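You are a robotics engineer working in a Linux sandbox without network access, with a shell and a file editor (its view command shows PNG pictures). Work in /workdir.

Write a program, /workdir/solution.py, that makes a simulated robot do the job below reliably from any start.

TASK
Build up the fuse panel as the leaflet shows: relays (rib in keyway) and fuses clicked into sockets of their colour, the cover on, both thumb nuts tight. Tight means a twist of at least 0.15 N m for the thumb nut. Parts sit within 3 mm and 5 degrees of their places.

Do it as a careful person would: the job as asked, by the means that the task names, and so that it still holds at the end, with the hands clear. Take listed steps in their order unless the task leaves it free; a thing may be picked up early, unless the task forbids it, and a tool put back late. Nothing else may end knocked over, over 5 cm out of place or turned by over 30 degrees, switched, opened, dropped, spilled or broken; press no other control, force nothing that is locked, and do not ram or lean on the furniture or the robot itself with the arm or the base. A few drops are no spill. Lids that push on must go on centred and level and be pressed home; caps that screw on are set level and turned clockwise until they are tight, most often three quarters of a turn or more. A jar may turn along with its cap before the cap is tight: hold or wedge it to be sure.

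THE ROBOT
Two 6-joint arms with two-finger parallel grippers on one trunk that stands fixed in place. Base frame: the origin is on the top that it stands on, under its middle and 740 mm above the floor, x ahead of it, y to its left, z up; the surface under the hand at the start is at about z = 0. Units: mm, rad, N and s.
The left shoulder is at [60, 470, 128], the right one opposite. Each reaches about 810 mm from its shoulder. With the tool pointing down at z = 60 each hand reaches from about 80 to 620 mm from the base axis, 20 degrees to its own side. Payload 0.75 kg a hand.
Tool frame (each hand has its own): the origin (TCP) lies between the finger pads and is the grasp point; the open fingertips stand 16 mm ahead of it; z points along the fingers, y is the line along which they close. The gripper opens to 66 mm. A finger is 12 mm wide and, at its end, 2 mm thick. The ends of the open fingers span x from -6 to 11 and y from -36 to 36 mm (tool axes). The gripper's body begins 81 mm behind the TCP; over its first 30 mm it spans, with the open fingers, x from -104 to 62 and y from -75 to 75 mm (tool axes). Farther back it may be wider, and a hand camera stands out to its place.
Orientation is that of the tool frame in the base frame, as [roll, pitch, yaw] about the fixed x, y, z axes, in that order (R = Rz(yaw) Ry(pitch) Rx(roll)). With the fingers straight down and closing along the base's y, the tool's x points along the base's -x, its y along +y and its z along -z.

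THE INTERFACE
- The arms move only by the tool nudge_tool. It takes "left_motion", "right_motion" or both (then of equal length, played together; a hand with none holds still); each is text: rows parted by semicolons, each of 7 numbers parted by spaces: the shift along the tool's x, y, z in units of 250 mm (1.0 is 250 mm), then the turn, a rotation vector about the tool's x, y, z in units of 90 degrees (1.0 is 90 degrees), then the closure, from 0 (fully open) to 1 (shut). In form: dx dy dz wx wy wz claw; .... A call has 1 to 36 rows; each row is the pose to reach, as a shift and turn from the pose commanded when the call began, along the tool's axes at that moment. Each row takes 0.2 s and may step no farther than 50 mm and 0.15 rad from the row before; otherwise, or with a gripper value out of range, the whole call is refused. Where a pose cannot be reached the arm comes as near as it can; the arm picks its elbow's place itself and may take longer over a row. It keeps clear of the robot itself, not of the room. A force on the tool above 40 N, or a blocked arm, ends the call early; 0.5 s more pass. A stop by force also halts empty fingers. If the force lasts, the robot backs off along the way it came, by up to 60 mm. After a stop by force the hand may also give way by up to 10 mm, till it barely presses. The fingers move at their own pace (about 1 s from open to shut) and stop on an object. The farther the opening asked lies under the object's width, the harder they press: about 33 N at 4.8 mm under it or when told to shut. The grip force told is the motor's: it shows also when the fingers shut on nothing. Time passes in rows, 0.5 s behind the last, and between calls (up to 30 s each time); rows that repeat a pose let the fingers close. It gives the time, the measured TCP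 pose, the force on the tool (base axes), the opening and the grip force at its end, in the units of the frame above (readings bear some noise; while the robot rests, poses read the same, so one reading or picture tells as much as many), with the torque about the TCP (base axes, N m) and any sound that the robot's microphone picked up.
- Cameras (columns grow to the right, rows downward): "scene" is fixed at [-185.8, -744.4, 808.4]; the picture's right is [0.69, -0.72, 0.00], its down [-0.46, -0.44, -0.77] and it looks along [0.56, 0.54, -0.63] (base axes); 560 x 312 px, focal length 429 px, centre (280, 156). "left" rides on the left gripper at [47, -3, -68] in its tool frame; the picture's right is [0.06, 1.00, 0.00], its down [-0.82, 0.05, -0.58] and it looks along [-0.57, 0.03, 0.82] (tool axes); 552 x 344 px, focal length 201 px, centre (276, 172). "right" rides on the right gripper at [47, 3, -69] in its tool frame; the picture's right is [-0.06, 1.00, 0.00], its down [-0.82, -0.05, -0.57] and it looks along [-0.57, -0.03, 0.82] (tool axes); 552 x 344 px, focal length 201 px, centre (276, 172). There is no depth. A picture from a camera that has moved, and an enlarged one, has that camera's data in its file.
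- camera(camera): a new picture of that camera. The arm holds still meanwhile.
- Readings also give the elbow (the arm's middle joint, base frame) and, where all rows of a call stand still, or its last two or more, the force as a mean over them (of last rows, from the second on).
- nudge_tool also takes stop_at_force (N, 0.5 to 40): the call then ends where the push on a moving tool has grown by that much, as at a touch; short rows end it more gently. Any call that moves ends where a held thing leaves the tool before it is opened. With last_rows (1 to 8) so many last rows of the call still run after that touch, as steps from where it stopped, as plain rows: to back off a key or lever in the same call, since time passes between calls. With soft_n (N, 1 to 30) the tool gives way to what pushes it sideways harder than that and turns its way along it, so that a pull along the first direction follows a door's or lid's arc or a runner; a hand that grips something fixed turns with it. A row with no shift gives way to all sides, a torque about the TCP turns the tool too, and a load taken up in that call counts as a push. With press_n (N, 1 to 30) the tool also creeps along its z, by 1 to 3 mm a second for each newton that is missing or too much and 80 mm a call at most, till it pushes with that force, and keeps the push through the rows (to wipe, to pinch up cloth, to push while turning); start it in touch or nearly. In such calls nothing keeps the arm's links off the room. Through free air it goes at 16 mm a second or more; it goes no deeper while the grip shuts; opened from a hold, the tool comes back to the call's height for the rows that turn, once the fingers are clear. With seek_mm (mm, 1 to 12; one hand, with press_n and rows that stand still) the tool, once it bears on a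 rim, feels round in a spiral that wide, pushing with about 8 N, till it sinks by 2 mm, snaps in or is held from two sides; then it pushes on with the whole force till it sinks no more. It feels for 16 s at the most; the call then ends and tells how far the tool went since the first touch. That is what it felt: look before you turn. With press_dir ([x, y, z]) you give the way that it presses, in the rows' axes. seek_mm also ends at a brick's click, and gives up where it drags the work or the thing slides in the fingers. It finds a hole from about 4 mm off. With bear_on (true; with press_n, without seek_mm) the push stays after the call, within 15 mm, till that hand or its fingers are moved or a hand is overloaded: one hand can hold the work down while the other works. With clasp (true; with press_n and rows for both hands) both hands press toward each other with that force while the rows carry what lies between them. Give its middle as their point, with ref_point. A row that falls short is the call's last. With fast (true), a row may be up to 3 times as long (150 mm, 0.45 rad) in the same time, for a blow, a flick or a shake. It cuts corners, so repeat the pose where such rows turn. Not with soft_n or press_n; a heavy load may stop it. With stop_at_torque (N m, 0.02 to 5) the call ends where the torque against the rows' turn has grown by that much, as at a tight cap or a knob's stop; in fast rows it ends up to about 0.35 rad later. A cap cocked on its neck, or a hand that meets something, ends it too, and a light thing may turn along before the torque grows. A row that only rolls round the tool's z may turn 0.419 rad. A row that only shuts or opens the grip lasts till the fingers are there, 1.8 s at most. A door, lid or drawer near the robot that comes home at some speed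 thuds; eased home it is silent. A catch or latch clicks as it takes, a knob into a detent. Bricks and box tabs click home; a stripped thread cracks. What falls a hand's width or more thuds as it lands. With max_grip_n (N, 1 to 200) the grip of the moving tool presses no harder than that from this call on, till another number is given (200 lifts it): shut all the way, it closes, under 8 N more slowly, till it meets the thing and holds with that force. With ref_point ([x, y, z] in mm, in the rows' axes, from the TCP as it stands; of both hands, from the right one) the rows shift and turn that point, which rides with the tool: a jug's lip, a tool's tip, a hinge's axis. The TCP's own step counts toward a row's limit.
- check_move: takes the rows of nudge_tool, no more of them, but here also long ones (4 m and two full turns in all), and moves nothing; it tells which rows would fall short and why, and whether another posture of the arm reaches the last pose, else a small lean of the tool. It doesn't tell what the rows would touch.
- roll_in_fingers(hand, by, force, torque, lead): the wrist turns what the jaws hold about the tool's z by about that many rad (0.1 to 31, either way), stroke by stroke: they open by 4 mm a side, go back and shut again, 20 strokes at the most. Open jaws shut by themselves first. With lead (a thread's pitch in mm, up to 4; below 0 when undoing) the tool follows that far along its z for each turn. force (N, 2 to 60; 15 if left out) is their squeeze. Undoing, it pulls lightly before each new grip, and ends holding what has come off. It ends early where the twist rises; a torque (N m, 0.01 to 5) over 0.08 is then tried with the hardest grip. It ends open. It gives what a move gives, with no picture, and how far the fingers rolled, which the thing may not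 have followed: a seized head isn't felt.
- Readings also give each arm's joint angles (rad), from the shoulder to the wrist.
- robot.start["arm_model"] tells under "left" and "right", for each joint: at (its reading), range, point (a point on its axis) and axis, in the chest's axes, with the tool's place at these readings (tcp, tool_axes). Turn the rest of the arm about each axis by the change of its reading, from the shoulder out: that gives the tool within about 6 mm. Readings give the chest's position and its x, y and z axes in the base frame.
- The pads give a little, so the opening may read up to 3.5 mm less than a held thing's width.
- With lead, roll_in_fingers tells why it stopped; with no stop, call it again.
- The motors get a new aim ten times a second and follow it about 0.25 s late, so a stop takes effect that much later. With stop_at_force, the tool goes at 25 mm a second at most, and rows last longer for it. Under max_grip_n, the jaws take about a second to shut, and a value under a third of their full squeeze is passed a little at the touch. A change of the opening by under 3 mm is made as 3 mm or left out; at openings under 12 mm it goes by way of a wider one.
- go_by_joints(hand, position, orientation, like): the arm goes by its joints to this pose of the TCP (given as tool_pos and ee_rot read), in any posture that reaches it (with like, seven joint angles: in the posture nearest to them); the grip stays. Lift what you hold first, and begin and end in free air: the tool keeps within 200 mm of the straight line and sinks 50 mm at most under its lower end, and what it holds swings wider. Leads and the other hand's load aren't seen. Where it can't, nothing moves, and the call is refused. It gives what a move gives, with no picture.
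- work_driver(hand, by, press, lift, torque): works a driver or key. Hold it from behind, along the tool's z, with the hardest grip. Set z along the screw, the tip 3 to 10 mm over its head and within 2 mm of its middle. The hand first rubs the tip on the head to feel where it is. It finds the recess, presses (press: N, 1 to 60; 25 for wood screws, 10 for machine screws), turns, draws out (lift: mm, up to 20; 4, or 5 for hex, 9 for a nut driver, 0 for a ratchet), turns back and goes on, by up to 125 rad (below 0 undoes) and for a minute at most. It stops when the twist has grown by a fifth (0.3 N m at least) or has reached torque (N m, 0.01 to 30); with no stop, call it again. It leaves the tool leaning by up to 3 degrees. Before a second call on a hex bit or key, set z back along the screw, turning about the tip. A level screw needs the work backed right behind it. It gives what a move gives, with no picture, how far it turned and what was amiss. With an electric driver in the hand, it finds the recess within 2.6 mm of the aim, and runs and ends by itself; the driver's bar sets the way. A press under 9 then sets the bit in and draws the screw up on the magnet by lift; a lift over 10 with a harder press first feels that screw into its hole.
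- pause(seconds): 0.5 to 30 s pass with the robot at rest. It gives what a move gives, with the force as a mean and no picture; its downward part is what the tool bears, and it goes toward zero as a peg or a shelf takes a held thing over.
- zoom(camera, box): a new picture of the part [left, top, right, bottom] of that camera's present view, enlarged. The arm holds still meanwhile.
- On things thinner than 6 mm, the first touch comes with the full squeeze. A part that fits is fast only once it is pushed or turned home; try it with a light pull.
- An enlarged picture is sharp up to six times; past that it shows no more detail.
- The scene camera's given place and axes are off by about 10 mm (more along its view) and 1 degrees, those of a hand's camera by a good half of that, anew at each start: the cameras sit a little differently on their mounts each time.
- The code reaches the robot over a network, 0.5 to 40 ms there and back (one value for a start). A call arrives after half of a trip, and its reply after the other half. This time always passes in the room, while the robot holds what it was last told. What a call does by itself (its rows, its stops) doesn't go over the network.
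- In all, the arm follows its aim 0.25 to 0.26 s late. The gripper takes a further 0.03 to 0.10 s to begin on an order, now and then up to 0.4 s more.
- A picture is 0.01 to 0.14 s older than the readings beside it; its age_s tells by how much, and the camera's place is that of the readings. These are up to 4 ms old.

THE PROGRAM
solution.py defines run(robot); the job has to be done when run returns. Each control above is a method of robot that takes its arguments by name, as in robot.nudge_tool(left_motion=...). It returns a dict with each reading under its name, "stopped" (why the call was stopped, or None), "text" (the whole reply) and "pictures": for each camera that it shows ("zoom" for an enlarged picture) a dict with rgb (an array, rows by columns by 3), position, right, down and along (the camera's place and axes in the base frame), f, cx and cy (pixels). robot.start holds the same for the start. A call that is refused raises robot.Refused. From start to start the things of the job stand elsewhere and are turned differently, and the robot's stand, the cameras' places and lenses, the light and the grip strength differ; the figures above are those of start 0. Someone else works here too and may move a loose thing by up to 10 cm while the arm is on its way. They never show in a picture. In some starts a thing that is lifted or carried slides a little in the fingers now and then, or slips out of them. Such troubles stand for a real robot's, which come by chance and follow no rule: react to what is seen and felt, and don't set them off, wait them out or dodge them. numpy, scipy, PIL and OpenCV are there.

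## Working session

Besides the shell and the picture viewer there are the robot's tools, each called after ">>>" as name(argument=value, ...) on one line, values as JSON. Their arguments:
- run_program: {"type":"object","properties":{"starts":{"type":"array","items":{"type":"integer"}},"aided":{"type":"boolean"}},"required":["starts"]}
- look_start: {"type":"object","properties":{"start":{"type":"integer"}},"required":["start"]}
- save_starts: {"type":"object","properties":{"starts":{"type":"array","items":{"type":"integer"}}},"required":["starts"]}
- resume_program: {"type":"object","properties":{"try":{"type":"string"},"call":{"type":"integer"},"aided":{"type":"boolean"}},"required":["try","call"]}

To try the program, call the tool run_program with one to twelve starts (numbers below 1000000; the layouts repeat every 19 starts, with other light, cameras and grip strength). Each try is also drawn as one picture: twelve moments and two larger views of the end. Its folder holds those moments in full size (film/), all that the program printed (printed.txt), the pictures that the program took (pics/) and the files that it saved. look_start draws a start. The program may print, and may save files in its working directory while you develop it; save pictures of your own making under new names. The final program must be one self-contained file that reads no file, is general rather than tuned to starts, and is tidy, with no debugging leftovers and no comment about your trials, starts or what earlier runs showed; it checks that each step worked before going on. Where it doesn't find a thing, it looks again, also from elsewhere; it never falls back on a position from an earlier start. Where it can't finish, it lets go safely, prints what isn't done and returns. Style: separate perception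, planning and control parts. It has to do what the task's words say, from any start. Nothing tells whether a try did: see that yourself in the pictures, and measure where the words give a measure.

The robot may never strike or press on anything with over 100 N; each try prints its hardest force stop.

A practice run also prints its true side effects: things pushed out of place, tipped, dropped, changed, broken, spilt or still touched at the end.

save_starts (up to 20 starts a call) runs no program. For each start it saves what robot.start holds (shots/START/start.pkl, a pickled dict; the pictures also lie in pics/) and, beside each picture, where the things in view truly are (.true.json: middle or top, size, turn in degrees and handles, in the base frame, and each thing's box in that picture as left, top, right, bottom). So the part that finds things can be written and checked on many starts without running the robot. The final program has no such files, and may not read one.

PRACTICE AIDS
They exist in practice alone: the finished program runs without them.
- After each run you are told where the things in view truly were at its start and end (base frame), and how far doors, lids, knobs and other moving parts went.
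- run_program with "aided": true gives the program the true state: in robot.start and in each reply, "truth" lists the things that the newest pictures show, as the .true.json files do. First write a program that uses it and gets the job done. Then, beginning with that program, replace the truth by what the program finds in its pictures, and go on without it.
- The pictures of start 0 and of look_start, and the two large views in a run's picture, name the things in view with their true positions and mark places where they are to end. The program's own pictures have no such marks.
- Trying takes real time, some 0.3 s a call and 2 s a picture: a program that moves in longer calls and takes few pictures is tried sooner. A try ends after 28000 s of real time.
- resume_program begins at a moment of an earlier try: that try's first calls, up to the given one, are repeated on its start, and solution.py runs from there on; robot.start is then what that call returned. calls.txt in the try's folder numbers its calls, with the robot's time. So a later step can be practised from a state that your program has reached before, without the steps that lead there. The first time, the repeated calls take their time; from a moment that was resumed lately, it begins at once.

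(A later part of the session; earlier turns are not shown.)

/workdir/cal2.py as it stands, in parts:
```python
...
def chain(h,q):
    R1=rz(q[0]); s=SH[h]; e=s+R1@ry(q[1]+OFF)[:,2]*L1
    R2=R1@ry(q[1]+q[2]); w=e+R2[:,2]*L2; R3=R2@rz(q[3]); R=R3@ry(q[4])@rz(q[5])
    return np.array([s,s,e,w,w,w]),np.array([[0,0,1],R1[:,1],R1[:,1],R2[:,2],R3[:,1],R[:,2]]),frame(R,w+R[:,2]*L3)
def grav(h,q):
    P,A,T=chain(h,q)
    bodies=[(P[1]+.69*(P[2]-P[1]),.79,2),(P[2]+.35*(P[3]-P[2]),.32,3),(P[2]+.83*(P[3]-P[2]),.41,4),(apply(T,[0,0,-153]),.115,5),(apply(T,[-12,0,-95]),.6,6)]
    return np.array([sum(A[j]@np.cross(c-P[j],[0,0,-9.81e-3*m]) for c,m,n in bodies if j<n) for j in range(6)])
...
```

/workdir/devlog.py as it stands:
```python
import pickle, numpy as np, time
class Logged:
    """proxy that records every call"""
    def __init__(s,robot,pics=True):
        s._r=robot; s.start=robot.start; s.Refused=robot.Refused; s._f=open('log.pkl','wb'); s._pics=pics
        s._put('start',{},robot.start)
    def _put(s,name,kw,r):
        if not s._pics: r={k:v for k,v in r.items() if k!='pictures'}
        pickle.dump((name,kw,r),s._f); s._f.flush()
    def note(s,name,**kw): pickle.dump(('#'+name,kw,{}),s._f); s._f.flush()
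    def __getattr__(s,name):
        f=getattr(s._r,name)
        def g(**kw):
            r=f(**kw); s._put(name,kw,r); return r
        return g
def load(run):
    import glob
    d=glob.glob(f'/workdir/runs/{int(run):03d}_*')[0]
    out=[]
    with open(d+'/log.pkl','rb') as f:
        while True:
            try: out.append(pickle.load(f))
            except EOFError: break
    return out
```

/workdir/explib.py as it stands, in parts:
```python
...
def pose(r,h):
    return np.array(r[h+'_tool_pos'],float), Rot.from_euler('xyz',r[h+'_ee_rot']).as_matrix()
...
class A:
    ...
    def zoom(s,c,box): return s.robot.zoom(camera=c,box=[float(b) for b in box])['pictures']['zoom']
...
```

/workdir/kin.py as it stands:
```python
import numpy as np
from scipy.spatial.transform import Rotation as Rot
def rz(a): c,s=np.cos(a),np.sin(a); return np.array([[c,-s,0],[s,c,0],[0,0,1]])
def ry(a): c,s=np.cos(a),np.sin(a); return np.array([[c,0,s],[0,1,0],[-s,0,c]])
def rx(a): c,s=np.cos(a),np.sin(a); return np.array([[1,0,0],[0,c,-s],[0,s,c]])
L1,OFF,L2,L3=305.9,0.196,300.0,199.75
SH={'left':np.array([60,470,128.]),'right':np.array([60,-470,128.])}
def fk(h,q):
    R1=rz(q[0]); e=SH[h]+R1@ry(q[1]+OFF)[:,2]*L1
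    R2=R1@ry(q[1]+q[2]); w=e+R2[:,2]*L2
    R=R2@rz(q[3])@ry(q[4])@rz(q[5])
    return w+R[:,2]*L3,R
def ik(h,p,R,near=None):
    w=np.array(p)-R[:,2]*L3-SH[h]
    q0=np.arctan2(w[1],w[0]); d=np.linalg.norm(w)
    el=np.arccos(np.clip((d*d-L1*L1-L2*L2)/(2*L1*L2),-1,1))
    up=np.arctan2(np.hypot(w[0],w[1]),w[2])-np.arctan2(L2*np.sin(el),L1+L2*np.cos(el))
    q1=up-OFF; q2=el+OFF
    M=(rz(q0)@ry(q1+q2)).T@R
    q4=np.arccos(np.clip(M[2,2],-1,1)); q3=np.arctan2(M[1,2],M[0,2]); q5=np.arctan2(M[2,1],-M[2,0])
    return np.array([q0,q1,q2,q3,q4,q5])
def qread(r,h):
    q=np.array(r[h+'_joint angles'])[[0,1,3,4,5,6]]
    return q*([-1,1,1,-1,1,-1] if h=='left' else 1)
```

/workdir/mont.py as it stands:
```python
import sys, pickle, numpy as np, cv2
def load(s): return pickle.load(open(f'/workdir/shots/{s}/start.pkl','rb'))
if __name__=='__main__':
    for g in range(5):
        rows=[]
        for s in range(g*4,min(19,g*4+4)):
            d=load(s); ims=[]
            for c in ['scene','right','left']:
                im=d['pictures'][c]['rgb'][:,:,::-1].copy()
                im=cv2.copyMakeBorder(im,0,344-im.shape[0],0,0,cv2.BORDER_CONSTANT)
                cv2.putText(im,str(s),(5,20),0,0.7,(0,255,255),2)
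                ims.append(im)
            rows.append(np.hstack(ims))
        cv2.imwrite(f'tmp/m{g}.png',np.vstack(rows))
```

```bash
cd /workdir; cat > fr3.py <<'E'
from cal2 import *
from explib import pose
def loadlog(d):
    out=[]
    with open(d+'/log.pkl','rb') as f:
        while True:
            try: out.append(pickle.load(f))
            except EOFError: return out
for s in (0,2,29):
    L=loadlog(f'runs/008_start{s}'); rows=[]
    for i,(n,kw,r) in enumerate(L):
        if n!='#view': continue
        h=kw['h']; rd=L[i-1][2]
        cmd=L[i-2][1]; qc=kin.ik(h,cmd['p'],cmd['R']); q=kin.ik(h,*pose(rd,h))
        P,A,T=chain(h,q); J=np.c_[np.cross(A,T[:3,3]-P)/1e3,A]
        rows.append((q-qc,J@np.r_[rd[h+'_mean force'],rd[h+'_ft_torque']],grav(h,q)))
    E,Tq,Gv=map(np.array,zip(*rows))
    print(s)
    for j in range(6):
        A=np.c_[np.ones(len(E)),Gv[:,j]*(j>0),Tq[:,j]]
        c=np.linalg.lstsq(A,E[:,j]*1e3,rcond=None)[0]; print('  ',j,c,'res %.1f'%np.std(A@c-E[:,j]*1e3),'tq std %.2f'%Tq[:,j].std(),'E std %.1f'%(E[:,j].std()*1e3))
E
python3 fr3.py
```

```text
0
   0 [ 0.07  0.   -1.43] res 3.3 tq std 0.26 E std 3.3
   1 [ 16.6    0.1  -14.17] res 9.7 tq std 0.32 E std 10.7
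   2 [21.16 -3.72  6.03] res 6.0 tq std 1.20 E std 9.5
   3 [-0.3  18.23  1.38] res 3.7 tq std 0.10 E std 5.6
   4 [-0.58 16.33 -2.79] res 4.7 tq std 0.86 E std 5.7
   5 [ 0.44 26.22 56.71] res 5.1 tq std 0.02 E std 5.3
2
   0 [ 0.08  0.   -2.37] res 3.1 tq std 0.24 E std 3.1
   1 [ 17.68  -0.01 -13.18] res 10.1 tq std 0.29 E std 10.7
   2 [-7.33  3.98  5.05] res 6.9 tq std 1.13 E std 8.9
   3 [ 0.22 17.16  3.84] res 3.0 tq std 0.08 E std 4.9
   4 [ 0.4   8.72 -1.67] res 5.1 tq std 0.81 E std 5.4
   5 [ -0.29 -47.08  26.1 ] res 4.2 tq std 0.02 E std 4.2
29
   0 [ 0.39  0.   -4.  ] res 3.7 tq std 0.24 E std 3.8
   1 [ 17.83  -0.02 -15.54] res 10.5 tq std 0.30 E std 11.5
   2 [ 45.95 -10.84   5.91] res 7.4 tq std 1.15 E std 10.4
   3 [-0.26 17.68 -0.88] res 3.3 tq std 0.09 E std 5.3
   4 [-0.42 11.49 -1.96] res 5.1 tq std 0.83 E std 5.6
   5 [ 0.21 16.45 24.44] res 5.3 tq std 0.02 E std 5.3
```

```bash
mkdir -p /workdir/src /workdir/old; cd /workdir; mv geo*.py cal*.py fr*.py col.py mont.py old/; cat > src/1_geometry.py <<'E'
"""Builds up the fuse panel: relays, fuses, cover and thumb nuts.

The file has five parts: geometry, the shapes of the things, control of one arm,
perception, planning, and the job that ties them together. Units: mm, rad, N.
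"""
import itertools

import cv2
import numpy as np
from scipy.spatial.transform import Rotation


# ======================================================================================
# Geometry and kinematics
# ======================================================================================

X, Y, Z = np.eye(3)
DOWN = np.diag([-1.0, 1.0, -1.0])
deg = np.radians


def rot(axis, angle):
    return cv2.Rodrigues(np.asarray(axis, float) * angle)[0]


def frame(R=None, p=None):
    T = np.eye(4)
    if R is not None:
        T[:3, :3] = R
    if p is not None:
        T[:3, 3] = p
    return T


def inv(T):
    return frame(T[:3, :3].T, -T[:3, :3].T @ T[:3, 3])


def apply(T, points):
    return np.asarray(points) @ T[:3, :3].T + T[:3, 3]


def shifted(T, by):
    return frame(T[:3, :3], T[:3, 3] + by)


def twist(v):
    """Pose from a shift and a rotation vector."""
    return frame(rot(v[3:], 1.0), v[:3])


def rotvec(R):
    return Rotation.from_matrix(R).as_rotvec()


def untwist(T):
    return np.r_[T[:3, 3], rotvec(T[:3, :3])]


def between(A, B, share):
    turn = rotvec(A[:3, :3].T @ B[:3, :3])
    return frame(A[:3, :3] @ rot(turn, share), A[:3, 3] + share * (B[:3, 3] - A[:3, 3]))


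def norm(v):
    return np.linalg.norm(v, axis=-1)


def gap(A, B):
    """Distance and angle between two poses."""
    cosine = (np.trace(A[:3, :3].T @ B[:3, :3]) - 1) / 2
    return norm(A[:3, 3] - B[:3, 3]), np.arccos(np.clip(cosine, -1, 1))


class Chain:
    """Kinematics of one arm: waist, shoulder, elbow, forearm roll, wrist pitch, wrist roll."""

    UPPER, BEND, FORE, HAND = 305.9, 0.196, 300.0, 199.75
    LOW = np.array([-2.9, -1.7, 0.36, -2.9, 0.2, -2.93])
    HIGH = np.array([2.9, 1.17, 2.95, 2.9, 2.1, 2.93])

    def __init__(self, shoulder):
        self.shoulder = np.array(shoulder, float)

    def links(self, q):
        """A point on each joint's axis, the axes, and the tool's pose."""
        waist = rot(Z, q[0])
        elbow = self.shoulder + waist @ rot(Y, q[1] + self.BEND)[:, 2] * self.UPPER
        fore = waist @ rot(Y, q[1] + q[2])
        wrist = elbow + fore[:, 2] * self.FORE
        rolled = fore @ rot(Z, q[3])
        R = rolled @ rot(Y, q[4]) @ rot(Z, q[5])
        points = np.array([self.shoulder, self.shoulder, elbow, wrist, wrist, wrist])
        axes = np.array([Z, waist[:, 1], waist[:, 1], fore[:, 2], rolled[:, 1], R[:, 2]])
        return points, axes, frame(R, wrist + R[:, 2] * self.HAND)

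    def tool(self, q):
        return self.links(q)[2]

    def jacobian(self, q):
        points, axes, T = self.links(q)
        return np.c_[np.cross(axes, T[:3, 3] - points), axes].T

    def joints(self, T):
        """The elbow-up solution; a pose out of reach gives a stretched arm."""
        w = T[:3, 3] - T[:3, 2] * self.HAND - self.shoulder
        a, b = self.UPPER, self.FORE
        elbow = np.arccos(np.clip((w @ w - a * a - b * b) / (2 * a * b), -1, 1))
        upper = np.arctan2(np.hypot(w[0], w[1]), w[2]) - np.arctan2(b * np.sin(elbow), a + b * np.cos(elbow))
        waist = np.arctan2(w[1], w[0])
        M = (rot(Z, waist) @ rot(Y, upper + elbow)).T @ T[:3, :3]
        return np.array([waist, upper - self.BEND, elbow + self.BEND, np.arctan2(M[1, 2], M[0, 2]),
                         np.arccos(np.clip(M[2, 2], -1, 1)), np.arctan2(M[2, 1], -M[2, 0])])

    def slack(self, q):
        """How far the nearest joint is from the end of its usable range."""
        return min((q - self.LOW).min(), (self.HIGH - q).min())
E
cat > src/3_control.py <<'E'


# ======================================================================================
# Control
# ======================================================================================

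class Trouble(Exception):
    """A step did not work out; the caller may look again and retry."""


class Arm:
    """One arm with its gripper and camera.

    Poses and joint angles are true ones: readings plus the calibrated offsets. The motors
    are aimed beyond the wanted angles to make up for sag and friction.
    """

    STIFFNESS = np.array([43.0, 265.0, 227.0, 78.0, 37.0, 10.4])
    FULL_WIDTH = 66.0

    def __init__(self, robot, side):
        self.robot, self.side = robot, side
        self.sign = 1 if side == "left" else -1
        self.reading = robot.start
        self.chain = Chain(np.array(self.reading["chest position"]) + [60, self.sign * 470, 0])
        self.offsets = np.zeros(6)
        self.mount_error = np.zeros(6)
        self.mount = inv(self.read_pose()) @ camera_frame(robot.start["pictures"][side])
        self.aim = self.read_joints()
        self.aim_known = False
        self.closure = 0.0

    # ---- readings

    def read_pose(self):
        R = Rotation.from_euler("xyz", self.reading[self.side + "_ee_rot"]).as_matrix()
        return frame(R, self.reading[self.side + "_tool_pos"])

    def read_joints(self):
        return self.chain.joints(self.read_pose())

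    @property
    def q(self):
        return self.read_joints() + self.offsets

    @property
    def pose(self):
        return self.chain.tool(self.q)

    @property
    def width(self):
        return self.reading[self.side + "_width"]

    @property
    def force(self):
        return np.array(self.reading[self.side + "_wrist_force"])

    def camera_pose(self, q):
        return self.chain.tool(q) @ self.mount @ twist(self.mount_error)

    def wait(self, seconds=0.5):
        self.reading = self.robot.pause(seconds=seconds)

    # ---- rows

    def play(self, q):
        """Per joint: the aim's lead that balances the arm's weight, and the friction's dead band."""
        lever = abs(np.sin(q[1] + self.chain.BEND)) * 5.2 + 3.4
        tilt = np.sin(q[3]) * np.sin(q[4]) * np.sin(q[1] + q[2])
        centre = np.array([0, -2.2 * lever, -8, 4 * tilt, 0, 0])
        band = np.array([2.5, 4 + lever, 8, 2.5, 3, 3])
        return centre / 1000, band / 1000

    def resync(self):
        """Give the motors an absolute aim where the arm stands, so that rows start from a known pose."""
        q = self.read_joints()
        self.aim = q + self.play(q)[0]
        T = self.chain.tool(self.aim)
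        self.reading = self.robot.go_by_joints(
            hand=self.side, position=T[:3, 3].tolist(), like=self.reading[self.side + "_joint angles"],
            orientation=Rotation.from_matrix(T[:3, :3]).as_euler("xyz").tolist())
        self.aim_known = True

    def send(self, aims, **options):
        """Play one row for each aim (joint angles as read). False if the robot ended the move early."""
        for first in range(0, len(aims), 36):
            batch = aims[first:first + 36]
            back = inv(self.chain.tool(self.aim))
            rows = [untwist(back @ self.chain.tool(q)) / ([250] * 3 + [np.pi / 2] * 3) for q in batch]
            text = ";".join(" ".join(f"{v:.6f}" for v in (*row, self.closure)) for row in rows)
            self.reading = self.robot.nudge_tool(**{self.side + "_motion": text}, **options)
            self.aim = batch[-1]
            if self.reading["stopped"] or "as far as" in self.reading["text"]:
                q = self.read_joints()
                self.aim, self.aim_known = q + self.play(q)[0], False
                return False
        return True

    def spread(self, aims, pace):
        """Fill in aims so that no row is longer than pace (mm) or turns too far."""
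        rows, last = [], self.aim
        for q in aims:
            count = 1
            while True:
                steps = [last + (q - last) * k / count for k in range(count + 1)]
                poses = [self.chain.tool(s) for s in steps]
                worst = max(max(d / pace, a / min(0.14, pace / 100)) for d, a in map(gap, poses, poses[1:]))
                if worst <= 1:
                    break
                count = max(count + 1, int(count * worst))
            rows += steps[1:]
            last = q
        return rows

    # ---- moves

    def follow(self, path, pace=45.0):
        """Go through true joint angles, leading each joint by its play."""
        aims, last = [], self.q
        for q in path:
            centre, band = self.play(q)
            aims.append(q - self.offsets + centre + band * np.clip((q - last) / 0.002, -1, 1))
            last = q
        return self.send(self.spread(aims, pace))

    def line(self, goal, pace=20.0):
        """Go straight to a pose."""
        start = self.pose
        length, angle = gap(start, goal)
        count = int(max(length / min(pace, 12), angle / 0.06)) + 1
        return self.follow([self.chain.joints(between(start, goal, (k + 1) / count)) for k in range(count)], pace)

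    def correct(self, goal, gain=0.9):
        """One step of closed-loop control toward a nearby pose."""
        now = self.read_joints()
        error = self.chain.joints(goal) - self.q
        centre, band = self.play(now)
        way, lead = np.sign(error), self.aim - now
        edge = centre + way * band * 0.8
        lead = np.where(way * (lead - edge) > 0, lead, edge)
        aim = np.where(abs(error) > 0.0008, now + lead + gain * error, self.aim)
        return self.send(self.spread([aim], 8.0))

    def settle(self, goal, within=0.8, tries=8):
        """Come to rest at a nearby pose in free air; returns the distance left."""
        for _ in range(tries):
            distance, angle = gap(self.pose, goal)
            if distance < within and angle < deg(within):
                break
            self.correct(goal)
        return gap(self.pose, goal)[0]

    def press(self, at, force, pace=4.0):
        """Aim so that the tool, held up at the pose `at`, pushes with the given force vector."""
        q = self.chain.joints(at)
        torque = self.chain.jacobian(q)[:3].T @ np.asarray(force, float) / 1000
        return self.send(self.spread([q - self.offsets + self.play(q)[0] + torque / self.STIFFNESS], pace))

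    def grip(self, width, **options):
        """Open or shut the fingers to a width; zero squeezes."""
        self.closure = float(np.clip(1 - width / self.FULL_WIDTH, 0, 1))
        self.send([self.aim] * 2, **options)
        return self.width

    # ---- camera

    def picture(self, box=None):
        if box is None:
            return self.robot.camera(camera=self.side)["pictures"][self.side]
        return self.robot.zoom(camera=self.side, box=[float(v) for v in box])["pictures"]["zoom"]


def camera_frame(picture):
    U, _, V = np.linalg.svd(np.column_stack([picture["right"], picture["down"], picture["along"]]))
    return frame(U @ V, picture["position"])
E
cat > build.py <<'E'
import glob
open('/workdir/fp.py','w').write(''.join(open(f).read() for f in sorted(glob.glob('/workdir/src/[0-9]*.py'))))
E
python3 build.py
cat > solution.py <<'E'
import sys; sys.path.insert(0,'/workdir')
from fp import *
from devlog import Logged
np.set_printoptions(suppress=True,linewidth=200,precision=1,legacy='1.25')
def run(robot):
    robot=Logged(robot); rng=np.random.default_rng(0)
    a=Arm(robot,'right'); a.resync()
    print(a.reading['text'][:300])
    for k in range(14):
        while True:
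            T=frame(rot(Z,rng.uniform(-3,3))@DOWN@rot(Y,rng.uniform(-.8,.8)),[rng.uniform(180,330),rng.uniform(-330,-100),rng.uniform(170,200)])
            q=a.chain.joints(T)
            if a.chain.slack(q)>0: break
        a.follow([a.chain.joints(shifted(T,30*Z))]); a.line(T,8)
        out=[]
        for i in range(7):
            out.append('%.1f'%gap(a.pose,T)[0])
            if i==0: first=(a.q-q)*1e3
            if i==1: second=(a.q-q)*1e3
            a.correct(T)
        e=a.pose[:3,3]; a.wait(2)
        print(' '.join(out),first,second,'creep',a.pose[:3,3]-e)
    for w in (50,40,33,36,20,0,20,66): print(w,a.grip(w),a.reading['time_s'],a.reading['right_grasp_force'])
    a.grip(0)
    for P,tilt in (([150,-280,16],0),([130,-200,16],0)):
        T=frame(DOWN,P)
        a.follow([a.chain.joints(shifted(T,150*Z))]); a.line(shifted(T,15*Z)); a.settle(shifted(T,15*Z))
        for z in range(12,-14,-3):
            a.correct(shifted(T,z*Z)); print(z,a.pose[:3,3],a.force,(a.aim-a.read_joints())*1e3)
            if a.pose[2,3]>16+z+2.5: break
        at=a.pose
        for F in (0,5,10,15,20,25,30,20,10,0):
            a.press(at,[0,0,-F]); print('F',F,a.pose[:3,3]-at[:3,3],a.force,a.reading['right_ft_torque'],(a.aim-a.read_joints())*1e3,a.reading['stopped'])
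        a.line(shifted(T,150*Z))
E
```

```text
(no output)
```

>>> run_program(starts=[0])

```text
start 0: the program ran to its end; ended at 244 s after 195 calls; force stops 0; side effects: none; picture: runs/009_start0/film.png
truly, at the start (base frame, mm): panel cover middle [345.0, -480.0, 29.0], turned 135.0 degrees; blue relay middle [440.0, 61.0, 14.0], turned -157.0 degrees; white relay middle [333.0, 409.0, 14.0], turned -95.0 degrees; purple relay middle [432.0, 435.0, 14.0], turned 84.0 degrees; white relay middle [546.0, 190.0, 14.0], turned -4.0 degrees; blue relay middle [569.0, 351.0, 14.0], turned 121.0 degrees; yellow blade fuse middle [421.0, 130.0, 5.0], turned 63.0 degrees; red blade fuse middle [489.0, 251.0, 5.0], turned -48.0 degrees; yellow blade fuse middle [168.0, -71.0, 5.0], turned -118.0 degrees; orange blade fuse middle [402.0, -1.0, 5.0], turned -36.0 degrees; blue blade fuse middle [124.0, 177.0, 5.0], turned 108.0 degrees; orange blade fuse middle [407.0, -103.0, 5.0], turned -48.0 degrees; blue blade fuse middle [268.0, 113.0, 9.0], turned -178.0 degrees; yellow blade fuse middle [162.0, 84.0, 5.0], turned 104.0 degrees; green blade fuse middle [162.0, 301.0, 5.0], turned 10.0 degrees; red blade fuse middle [108.0, -37.0, 5.0], turned 121.0 degrees
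truly, at the end (base frame, mm): panel cover middle [345.0, -480.0, 29.0], turned 135.0 degrees; blue relay middle [440.0, 61.0, 14.0], turned -157.0 degrees; white relay middle [333.0, 409.0, 14.0], turned -95.0 degrees; purple relay middle [432.0, 435.0, 14.0], turned 84.0 degrees; white relay middle [546.0, 190.0, 14.0], turned -4.0 degrees; blue relay middle [569.0, 351.0, 14.0], turned 121.0 degrees; green blade fuse middle [462.0, -21.0, 5.0], turned -45.0 degrees; yellow blade fuse middle [421.0, 130.0, 5.0], turned 63.0 degrees; red blade fuse middle [489.0, 251.0, 5.0], turned -48.0 degrees; yellow blade fuse middle [168.0, -71.0, 5.0], turned -118.0 degrees; orange blade fuse middle [402.0, -1.0, 5.0], turned -36.0 degrees; blue blade fuse middle [124.0, 177.0, 5.0], turned 108.0 degrees; orange blade fuse middle [407.0, -103.0, 5.0], turned -48.0 degrees; blue blade fuse middle [268.0, 113.0, 9.0], turned -178.0 degrees; yellow blade fuse middle [162.0, 84.0, 5.0], turned 104.0 degrees; green blade fuse middle [162.0, 301.0, 5.0], turned 10.0 degrees

-6 [ 150.5 -279.5   14. ] [-3.2 -8.8 30.2] [  2.5  18.    4.4   1.  -20.3  -6. ]
F 0 [-0.1  0.1  0.1] [ 1.2 -0.9  2.4] [-0.15, 0.01, 0.0] [-2.3 -8.4 -6.8  2.6 -1.9 -6.2] None
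F 5 [-0.1  0.   0.1] [1.7 2.8 2.1] [0.0, 0.0, -0.02] [ 0.4 -3.5 -3.2 -1.3 -0.8  0.4] None
F 10 [-0.1  0.1  0.1] [1.1 2.4 3.9] [-0.07, -0.01, 0.02] [-1.5  0.7  1.   1.4  0.1 -5.5] None
F 15 [-0.1  0.1  0.1] [3.5 5.2 5.1] [-0.07, 0.0, 0.02] [ 0.2  4.1  6.1 -1.2 -0.6 -1.8] None
F 20 [-0.2  0.1  0.1] [ 1.3  6.6 10.9] [-0.01, 0.03, -0.03] [-0.2  8.3 10.5 -1.2 -0.5 -2.2] None
F 25 [-0.2  0.   0. ] [ 2.5  5.6 16.3] [-0.08, -0.02, 0.0] [ 0.8 13.3 13.3 -2.4  2.  -0.3] None
F 30 [-0.2  0.1  0. ] [ 3.7  6.8 18.5] [-0.01, -0.02, -0.01] [ 0.6 17.  18.2 -2.3  2.1 -0.5] None
F 20 [-0.2  0.   0. ] [ 0.9  4.5 13.2] [0.05, -0.03, -0.01] [ 0.8  9.4  8.8 -2.4  1.9 -0.3] None
F 10 [-0.2  0.   0.1] [0.2 2.2 7.9] [-0.05, -0.03, -0.03] [-0.9  2.3 -0.6  0.2  2.  -4. ] None
F 0 [-0.1 -0.1  0.1] [-0.4 -0.9 -1.7] [0.12, -0.01, -0.02] [-1.1 -6.7 -8.6  1.4 -0.1 -7.1] None
12 [ 130.1 -199.6   29.1] [-0.4  0.6  1.9] [ 0.2 -0.9 -0.6 -2.3 -3.6  8.1]
9 [ 130.3 -200.    26.1] [0.9 0.7 1.6] [ 0.7 -0.1  1.6 -1.3 -8.2  6.3]
6 [ 130.6 -199.    22.6] [0.2 0.8 0.8] [-0.9 -2.   4.8  2.1 -8.3 -9.3]
3 [ 129.6 -200.2   19.3] [-0.8  0.9  2.3] [-1.4 -0.5  2.7 -1.6 -6.7  2.7]
0 [ 130.7 -200.5   16.3] [ 0.1 -0.1  2.2] [ 2.1 -1.   3.2 -3.8 -8.9 10.6]
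-3 [ 130.9 -200.8   13.7] [-0.5 -0.3  3.1] [ 4.   1.5  1.6 -0.6 -9.7  9.6]
-6 [ 131.  -200.8   13.6] [ 0.4 -6.1 20.4] [  6.5  11.7   3.5   4.7 -21.8   4.7]
F 0 [-0.1  0.   0. ] [ 0.1 -0.3  0.4] [0.1, -0.01, 0.04] [ 1.4 -9.  -9.3 -3.5  1.9  5.9] None
F 5 [-0.1 -0.  -0. ] [1.3 3.5 3.5] [-0.05, 0.04, -0.03] [-0.3 -4.7 -3.4  0.   0.   1.7] None
F 10 [-0.1  0.   0.1] [-0.6  2.8  6.8] [-0.08, 0.02, 0.03] [-0.3  0.9  1.3  0.  -0.4  1.7] None
F 15 [-0.1 -0.  -0. ] [ 1.3  2.7 11.7] [-0.09, 0.04, -0.01] [ 0.   7.   4.3 -0.7  2.5  2.6] None
F 20 [-0.1 -0.  -0. ] [ 1.   2.5 17. ] [-0.07, 0.0, 0.01] [ 0.  12.2  9.  -0.7  2.5  2.6] None
F 25 [-0.1  0.   0. ] [-0.1  4.4 20.7] [-0.05, 0.0, 0.0] [ 1.4 17.2 14.  -3.4  1.9  5.9] None
F 30 [-0.1  0.   0. ] [ 0.7  5.1 23.4] [-0.04, 0.03, -0.07] [ 1.4 22.5 18.7 -3.4  1.9  5.9] None
F 20 [-0.1 -0.  -0. ] [ 0.7  2.8 16.7] [0.01, 0.04, -0.05] [ 0.  12.2  9.  -0.7  2.5  2.6] None
F 10 [-0.2 -0.8  0.1] [0.6 3.7 3.5] [-0.04, -0.01, 0.02] [-0.5  1.5  0.5  1.1 -3.1  0.8] None
F 0 [-0.2 -1.   0.1] [-0.2 -0.2 -0.6] [0.03, 0.0, 0.0] [-0.7 -9.6 -8.1  1.8 -5.2  2.1] None
```

```bash
cd /workdir; head -50 runs/009_start0/printed.txt
```

```text
time_s: 0.8
left_tool_pos: [329.4, 126.0, 242.1]
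left_ee_rot: [3.128, -0.011, 3.138]
left_wrist_force: [-1.6, 2.2, -1.0]
left_ft_torque: [-0.08, -0.11, -0.01]
left_width: 66.0
left_grasp_force: 0.0
left_joint angles: [0.906, 0.293, 0.0, 1.131, 0.0, 1.737, 0.902]
left_elbow: [149.1, 357.1, 398.1]
rig
1.8 1.7 0.7 4.3 3.0 0.3 2.4 [ 1.4 -8.2  2.9 -2.   3.6  1.1] [ 1.9  0.6  4.3 -2.3 -1.4  2.8] creep [0.1 0.2 0.5]
0.6 2.6 1.3 1.0 1.6 0.9 0.7 [-1.2  3.7 -3.2  0.   5.3  1.9] [ 0.9  3.   5.3 -2.3 -4.7  0.5] creep [0.1 0.3 0.3]
1.3 1.1 0.7 1.2 0.9 1.8 1.6 [ 0.2  1.5 -1.4 -3.3 -3.8 -1.5] [ 2.1  1.  -0.3 -3.1 -4.7  3.6] creep [-0.5  0.1 -0.1]
0.8 1.0 2.1 2.3 0.4 2.1 2.5 [-0.1 -4.1  1.3 -2.4 -1.4 -0.6] [ 3.   1.5  0.9 -0.4 -1.6  0.8] creep [0.4 0.1 0.4]
1.2 2.3 0.7 0.8 1.6 1.7 0.6 [-0.8 -3.9  2.9 -5.7 -5.3  1. ] [-0.1  3.6  0.1 -5.7 -3.4 -1.3] creep [0.3 0.4 0.2]
0.4 3.1 2.2 0.8 1.2 1.1 1.0 [ 0.4  4.1 -5.5 -2.6  7.8  0. ] [ 1.7  3.   4.6 -4.  -6.3  1.2] creep [-0.2  0.2  0.7]
1.1 1.8 2.3 1.5 1.0 2.2 1.2 [-2.4  1.3 -2.6  0.8  8.  -6.5] [-2.4  0.6  3.5 -2.2 -2.3  3.5] creep [0.2 0.2 0.6]
1.2 1.0 0.6 1.1 0.6 0.3 1.4 [ 2.2 -0.1 -2.1 -0.1  2.7  1.2] [ 2.1 -0.3 -0.7 -0.1  1.6  1.1] creep [ 0.2  0.2 -0.6]
0.4 1.4 0.6 0.3 1.1 1.0 0.5 [-4.2 -1.1 -0.4  5.7 -0.  -8.1] [ 2.3  3.8  0.7 -6.7  1.2 11. ] creep [ 0.1 -0.  -0.7]
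1.3 0.8 1.5 1.9 0.8 0.7 0.9 [-1.4  1.3 -1.3 -4.8  1.7  4.3] [ 0.3  0.3  1.3 -2.7 -1.7  0.6] creep [-0.2 -0.  -0.2]
1.3 0.9 2.1 1.8 1.4 0.3 1.2 [-1.3  0.6 -2.6 -5.4  6.1  1.1] [-0.6  2.4  0.1  5.5 -0.5 -3.1] creep [-0.2  0.1 -0.3]
0.5 0.7 1.5 1.2 0.6 0.8 0.9 [ 2.9 -3.1  1.8 -4.7 -1.9  2.8] [-3.6 -1.7  1.6  1.9 -1.8 -6.5] creep [0.5 0.6 0.3]
0.6 0.7 0.8 0.3 0.3 0.4 0.4 [ 0.  -0.7  0.2  1.3  2.1  0.5] [ 1.2  0.4  1.6 -0.5  0.7  1.9] creep [ 0.  -0.7 -1.1]
0.7 1.9 2.0 0.8 1.2 1.0 0.4 [ 1.1  0.2 -3.2 -4.1  6.9  4.5] [-2.9  4.1  0.6  4.3  3.9 -7.7] creep [0.6 0.3 1.2]
50 49.9 188.7 0.0
40 40.0 189.8 0.2
33 33.0 190.9 0.0
36 36.1 191.8 0.1
20 20.0 192.9 0.0
0 0.0 194.1 25.4
20 20.0 195.2 0.1
66 65.6 196.7 0.0
12 [ 150.2 -280.1   28.5] [-0.3 -0.4  2.1] [ 6.   1.5  1.5 -3.3 -7.8 11.8]
9 [ 149.7 -280.3   26.2] [-0.5  0.2  1.3] [  5.7   6.8   0.3  -4.1 -10.    7. ]
6 [ 150.  -279.4   22.1] [0.5 0.2 1.6] [  3.9   2.8   2.7  -3.1 -10.1   2. ]
3 [ 149.6 -280.3   18.7] [0.  1.1 1.8] [-4.4  3.4 -0.7  4.1 -5.6 -5.8]
0 [ 150.1 -280.3   16.1] [0.  0.9 1.1] [-0.4  2.7 -0.9 -0.3 -5.9  0.2]
-3 [ 150.5 -279.7   14. ] [-1.6 -2.7 13.4] [ 6.3  5.1  0.1 -6.5 -6.7  6.6]
-6 [ 150.5 -279.5   14. ] [-3.2 -8.8 30.2] [  2.5  18.    4.4   1.  -20.3  -6. ]
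F 0 [-0.1  0.1  0.1] [ 1.2 -0.9  2.4] [-0.15, 0.01, 0.0] [-2.3 -8.4 -6.8  2.6 -1.9 -6.2] None
F 5 [-0.1  0.   0.1] [1.7 2.8 2.1] [0.0, 0.0, -0.02] [ 0.4 -3.5 -3.2 -1.3 -0.8  0.4] None
F 10 [-0.1  0.1  0.1] [1.1 2.4 3.9] [-0.07, -0.01, 0.02] [-1.5  0.7  1.   1.4  0.1 -5.5] None
F 15 [-0.1  0.1  0.1] [3.5 5.2 5.1] [-0.07, 0.0, 0.02] [ 0.2  4.1  6.1 -1.2 -0.6 -1.8] None
F 20 [-0.2  0.1  0.1] [ 1.3  6.6 10.9] [-0.01, 0.03, -0.03] [-0.2  8.3 10.5 -1.2 -0.5 -2.2] None
F 25 [-0.2  0.   0. ] [ 2.5  5.6 16.3] [-0.08, -0.02, 0.0] [ 0.8 13.3 13.3 -2.4  2.  -0.3] None
F 30 [-0.2  0.1  0. ] [ 3.7  6.8 18.5] [-0.01, -0.02, -0.01] [ 0.6 17.  18.2 -2.3  2.1 -0.5] None
F 20 [-0.2  0.   0. ] [ 0.9  4.5 13.2] [0.05, -0.03, -0.01] [ 0.8  9.4  8.8 -2.4  1.9 -0.3] None
F 10 [-0.2  0.   0.1] [0.2 2.2 7.9] [-0.05, -0.03, -0.03] [-0.9  2.3 -0.6  0.2  2.  -4. ] None
F 0 [-0.1 -0.1  0.1] [-0.4 -0.9 -1.7] [0.12, -0.01, -0.02] [-1.1 -6.7 -8.6  1.4 -0.1 -7.1] None
12 [ 130.1 -199.6   29.1] [-0.4  0.6  1.9] [ 0.2 -0.9 -0.6 -2.3 -3.6  8.1]
```

```bash
cd /workdir; cat > t1.py <<'E'
from fp import *
import pickle,kin
np.set_printoptions(suppress=True,linewidth=200,precision=2,legacy='1.25')
def loadlog(d):
    out=[]
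    with open(d+'/log.pkl','rb') as f:
        while True:
            try: out.append(pickle.load(f))
            except EOFError: return out
L=loadlog('runs/008_start0'); h='left'; ch=Chain([60,470,128]); M=[];B=[];Qs=[]
for i,(n,kw,r) in enumerate(L):
    if n!='#view' or kw['h']!=h: continue
    rd=L[i-1][2]; T=frame(Rotation.from_euler('xyz',rd[h+'_ee_rot']).as_matrix(),rd[h+'_tool_pos'])
    C=camera_frame(L[i+1][2]['pictures'][h]); C2=camera_frame(L[i+2][2]['pictures']['zoom'])
    M.append((T,C,C2,kin.qread(rd,h)))
m=[untwist(inv(inv(M[0][0])@M[0][1])@inv(T)@C) for T,C,_,_ in M]; print('mount',np.std(m,0)*[1,1,1,1e3,1e3,1e3])
print('tcp in cam',np.std([apply(inv(C),T[:3,3]) for T,C,_,_ in M],0))
print('cam vs zoom',np.std([untwist(inv(C)@C2) for T,C,C2,_ in M],0)*[1,1,1,1e3,1e3,1e3])
mount=inv(M[0][0])@M[0][1]@twist(np.mean(m,0))
print('qj - q(pose)',np.std([qj-ch.joints(T) for T,C,_,qj in M],0)*1e3,np.mean([qj-ch.joints(T) for T,C,_,qj in M],0)*1e3)
print('qj - q(cam)',np.std([qj-ch.joints(C@inv(mount)) for T,C,_,qj in M],0)*1e3)
print('fk(qj)-pos',np.std([ch.tool(qj)[:3,3]-T[:3,3] for T,C,_,qj in M],0))
# idle arm
R=np.array([r['right_ee_rot']+r['right_tool_pos']+r['right_joint angles'] for n,kw,r in L[:300] if n=='pause'])
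print(R[20:32]*np.r_[[1e3]*3,[1]*3,[1e3]*7])
E
python3 t1.py
```

```text
mount [0.33 0.22 0.21 1.07 1.09 0.78]
tcp in cam [0.31 0.23 0.21]
cam vs zoom [0.   0.01 0.02 0.01 0.01 0.01]
qj - q(pose) [0.77 0.91 1.14 0.97 1.01 0.96] [ 0.23  0.19 -0.09 -0.24  0.2   1.03]
qj - q(cam) [0.76 1.09 1.58 0.66 0.92 1.  ]
fk(qj)-pos [0.29 0.21 0.36]
[[ 3140.    -11.  -3138.    299.5  -479.9   256.7   -42.   -382.      0.   1861.      2.   1676.    -45. ]
 [ 3140.    -11.  -3138.    299.4  -479.9   256.7   -42.   -382.      0.   1861.      2.   1676.    -45. ]
 [ 3140.    -11.  -3138.    299.4  -479.9   256.7   -42.   -382.      0.   1861.      2.   1676.    -45. ]
 [ 3140.    -11.  -3138.    299.4  -479.9   256.7   -42.   -382.      0.   1861.      2.   1676.    -45. ]
 [ 3140.    -11.  -3138.    299.4  -479.9   256.7   -42.   -382.      0.   1861.      2.   1676.    -45. ]
 [ 3140.    -11.  -3138.    299.4  -479.9   256.7   -42.   -382.      0.   1861.      2.   1676.    -45. ]
 [ 3140.    -11.  -3138.    299.4  -479.9   256.7   -42.   -382.      0.   1861.      2.   1676.    -45. ]
 [ 3140.    -11.  -3138.    299.4  -479.9   256.7   -42.   -382.      0.   1861.      2.   1676.    -45. ]
 [ 3140.    -11.  -3138.    299.4  -479.9   256.7   -42.   -382.      0.   1861.      2.   1676.    -45. ]
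 [ 3140.    -11.  -3138.    299.4  -479.9   256.7   -42.   -382.      0.   1861.      2.   1676.    -45. ]
 [ 3140.    -11.  -3138.    299.4  -479.9   256.7   -42.   -382.      0.   1861.      2.   1676.    -45. ]
 [ 3140.    -11.  -3138.    299.4  -479.9   256.7   -42.   -382.      0.   1861.      2.   1676.    -45. ]]
```

```bash
cd /workdir; cat > t2.py <<'E'
from fp import *
import devlog,kin
import sys
np.set_printoptions(suppress=True,linewidth=200,precision=1,legacy='1.25')
L=devlog.load(9); h='right'; ch=Chain([60,-470.1,128]); T=None; D=[]
def q_of(r): return (kin.qread(r,h)+ch.joints(frame(Rotation.from_euler('xyz',r[h+'_ee_rot']).as_matrix(),r[h+'_tool_pos'])))/2
for i,(n,kw,r) in enumerate(L):
    if n=='go_by_joints': T=frame(Rotation.from_euler('xyz',kw['orientation']).as_matrix(),kw['position'])
    if n=='nudge_tool':
        rows=kw[h+'_motion'].split(';'); v=np.array(rows[-1].split(),float)
        T=T@twist(v[:6]*([250]*3+[np.pi/2]*3)); a=ch.joints(T)
        if v[6]==0 and T[2,3]>100: D.append((len(rows),a,q_of(L[i-1][2]),q_of(r)))
import zlib
W=np.full((600,1200,3),255,np.uint8)
for j in range(6):
    ox,oy=200+400*(j%3),150+300*(j//3)
    cv2.line(W,(ox-190,oy),(ox+190,oy),(0,0,0));cv2.line(W,(ox,oy-140),(ox,oy+140),(0,0,0))
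    for t in range(-30,31,10): cv2.line(W,(ox+t*6,oy-4),(ox+t*6,oy+4),(0,0,0)); cv2.line(W,(ox-4,oy+t*6//2),(ox+4,oy+t*6//2),(0,0,0))
    for n,a,q0,q1 in D:
        if n>3: continue
        cv2.circle(W,(int(ox+(a-q0)[j]*6e3),int(oy-(q1-q0)[j]*6e3)),2,(0,0,200),-1)
    cv2.line(W,(ox-120,oy+120),(ox+120,oy-120),(200,200,200))
cv2.imwrite('tmp/g.png',W)
E
python3 t2.py
```

```text
(no output)
```

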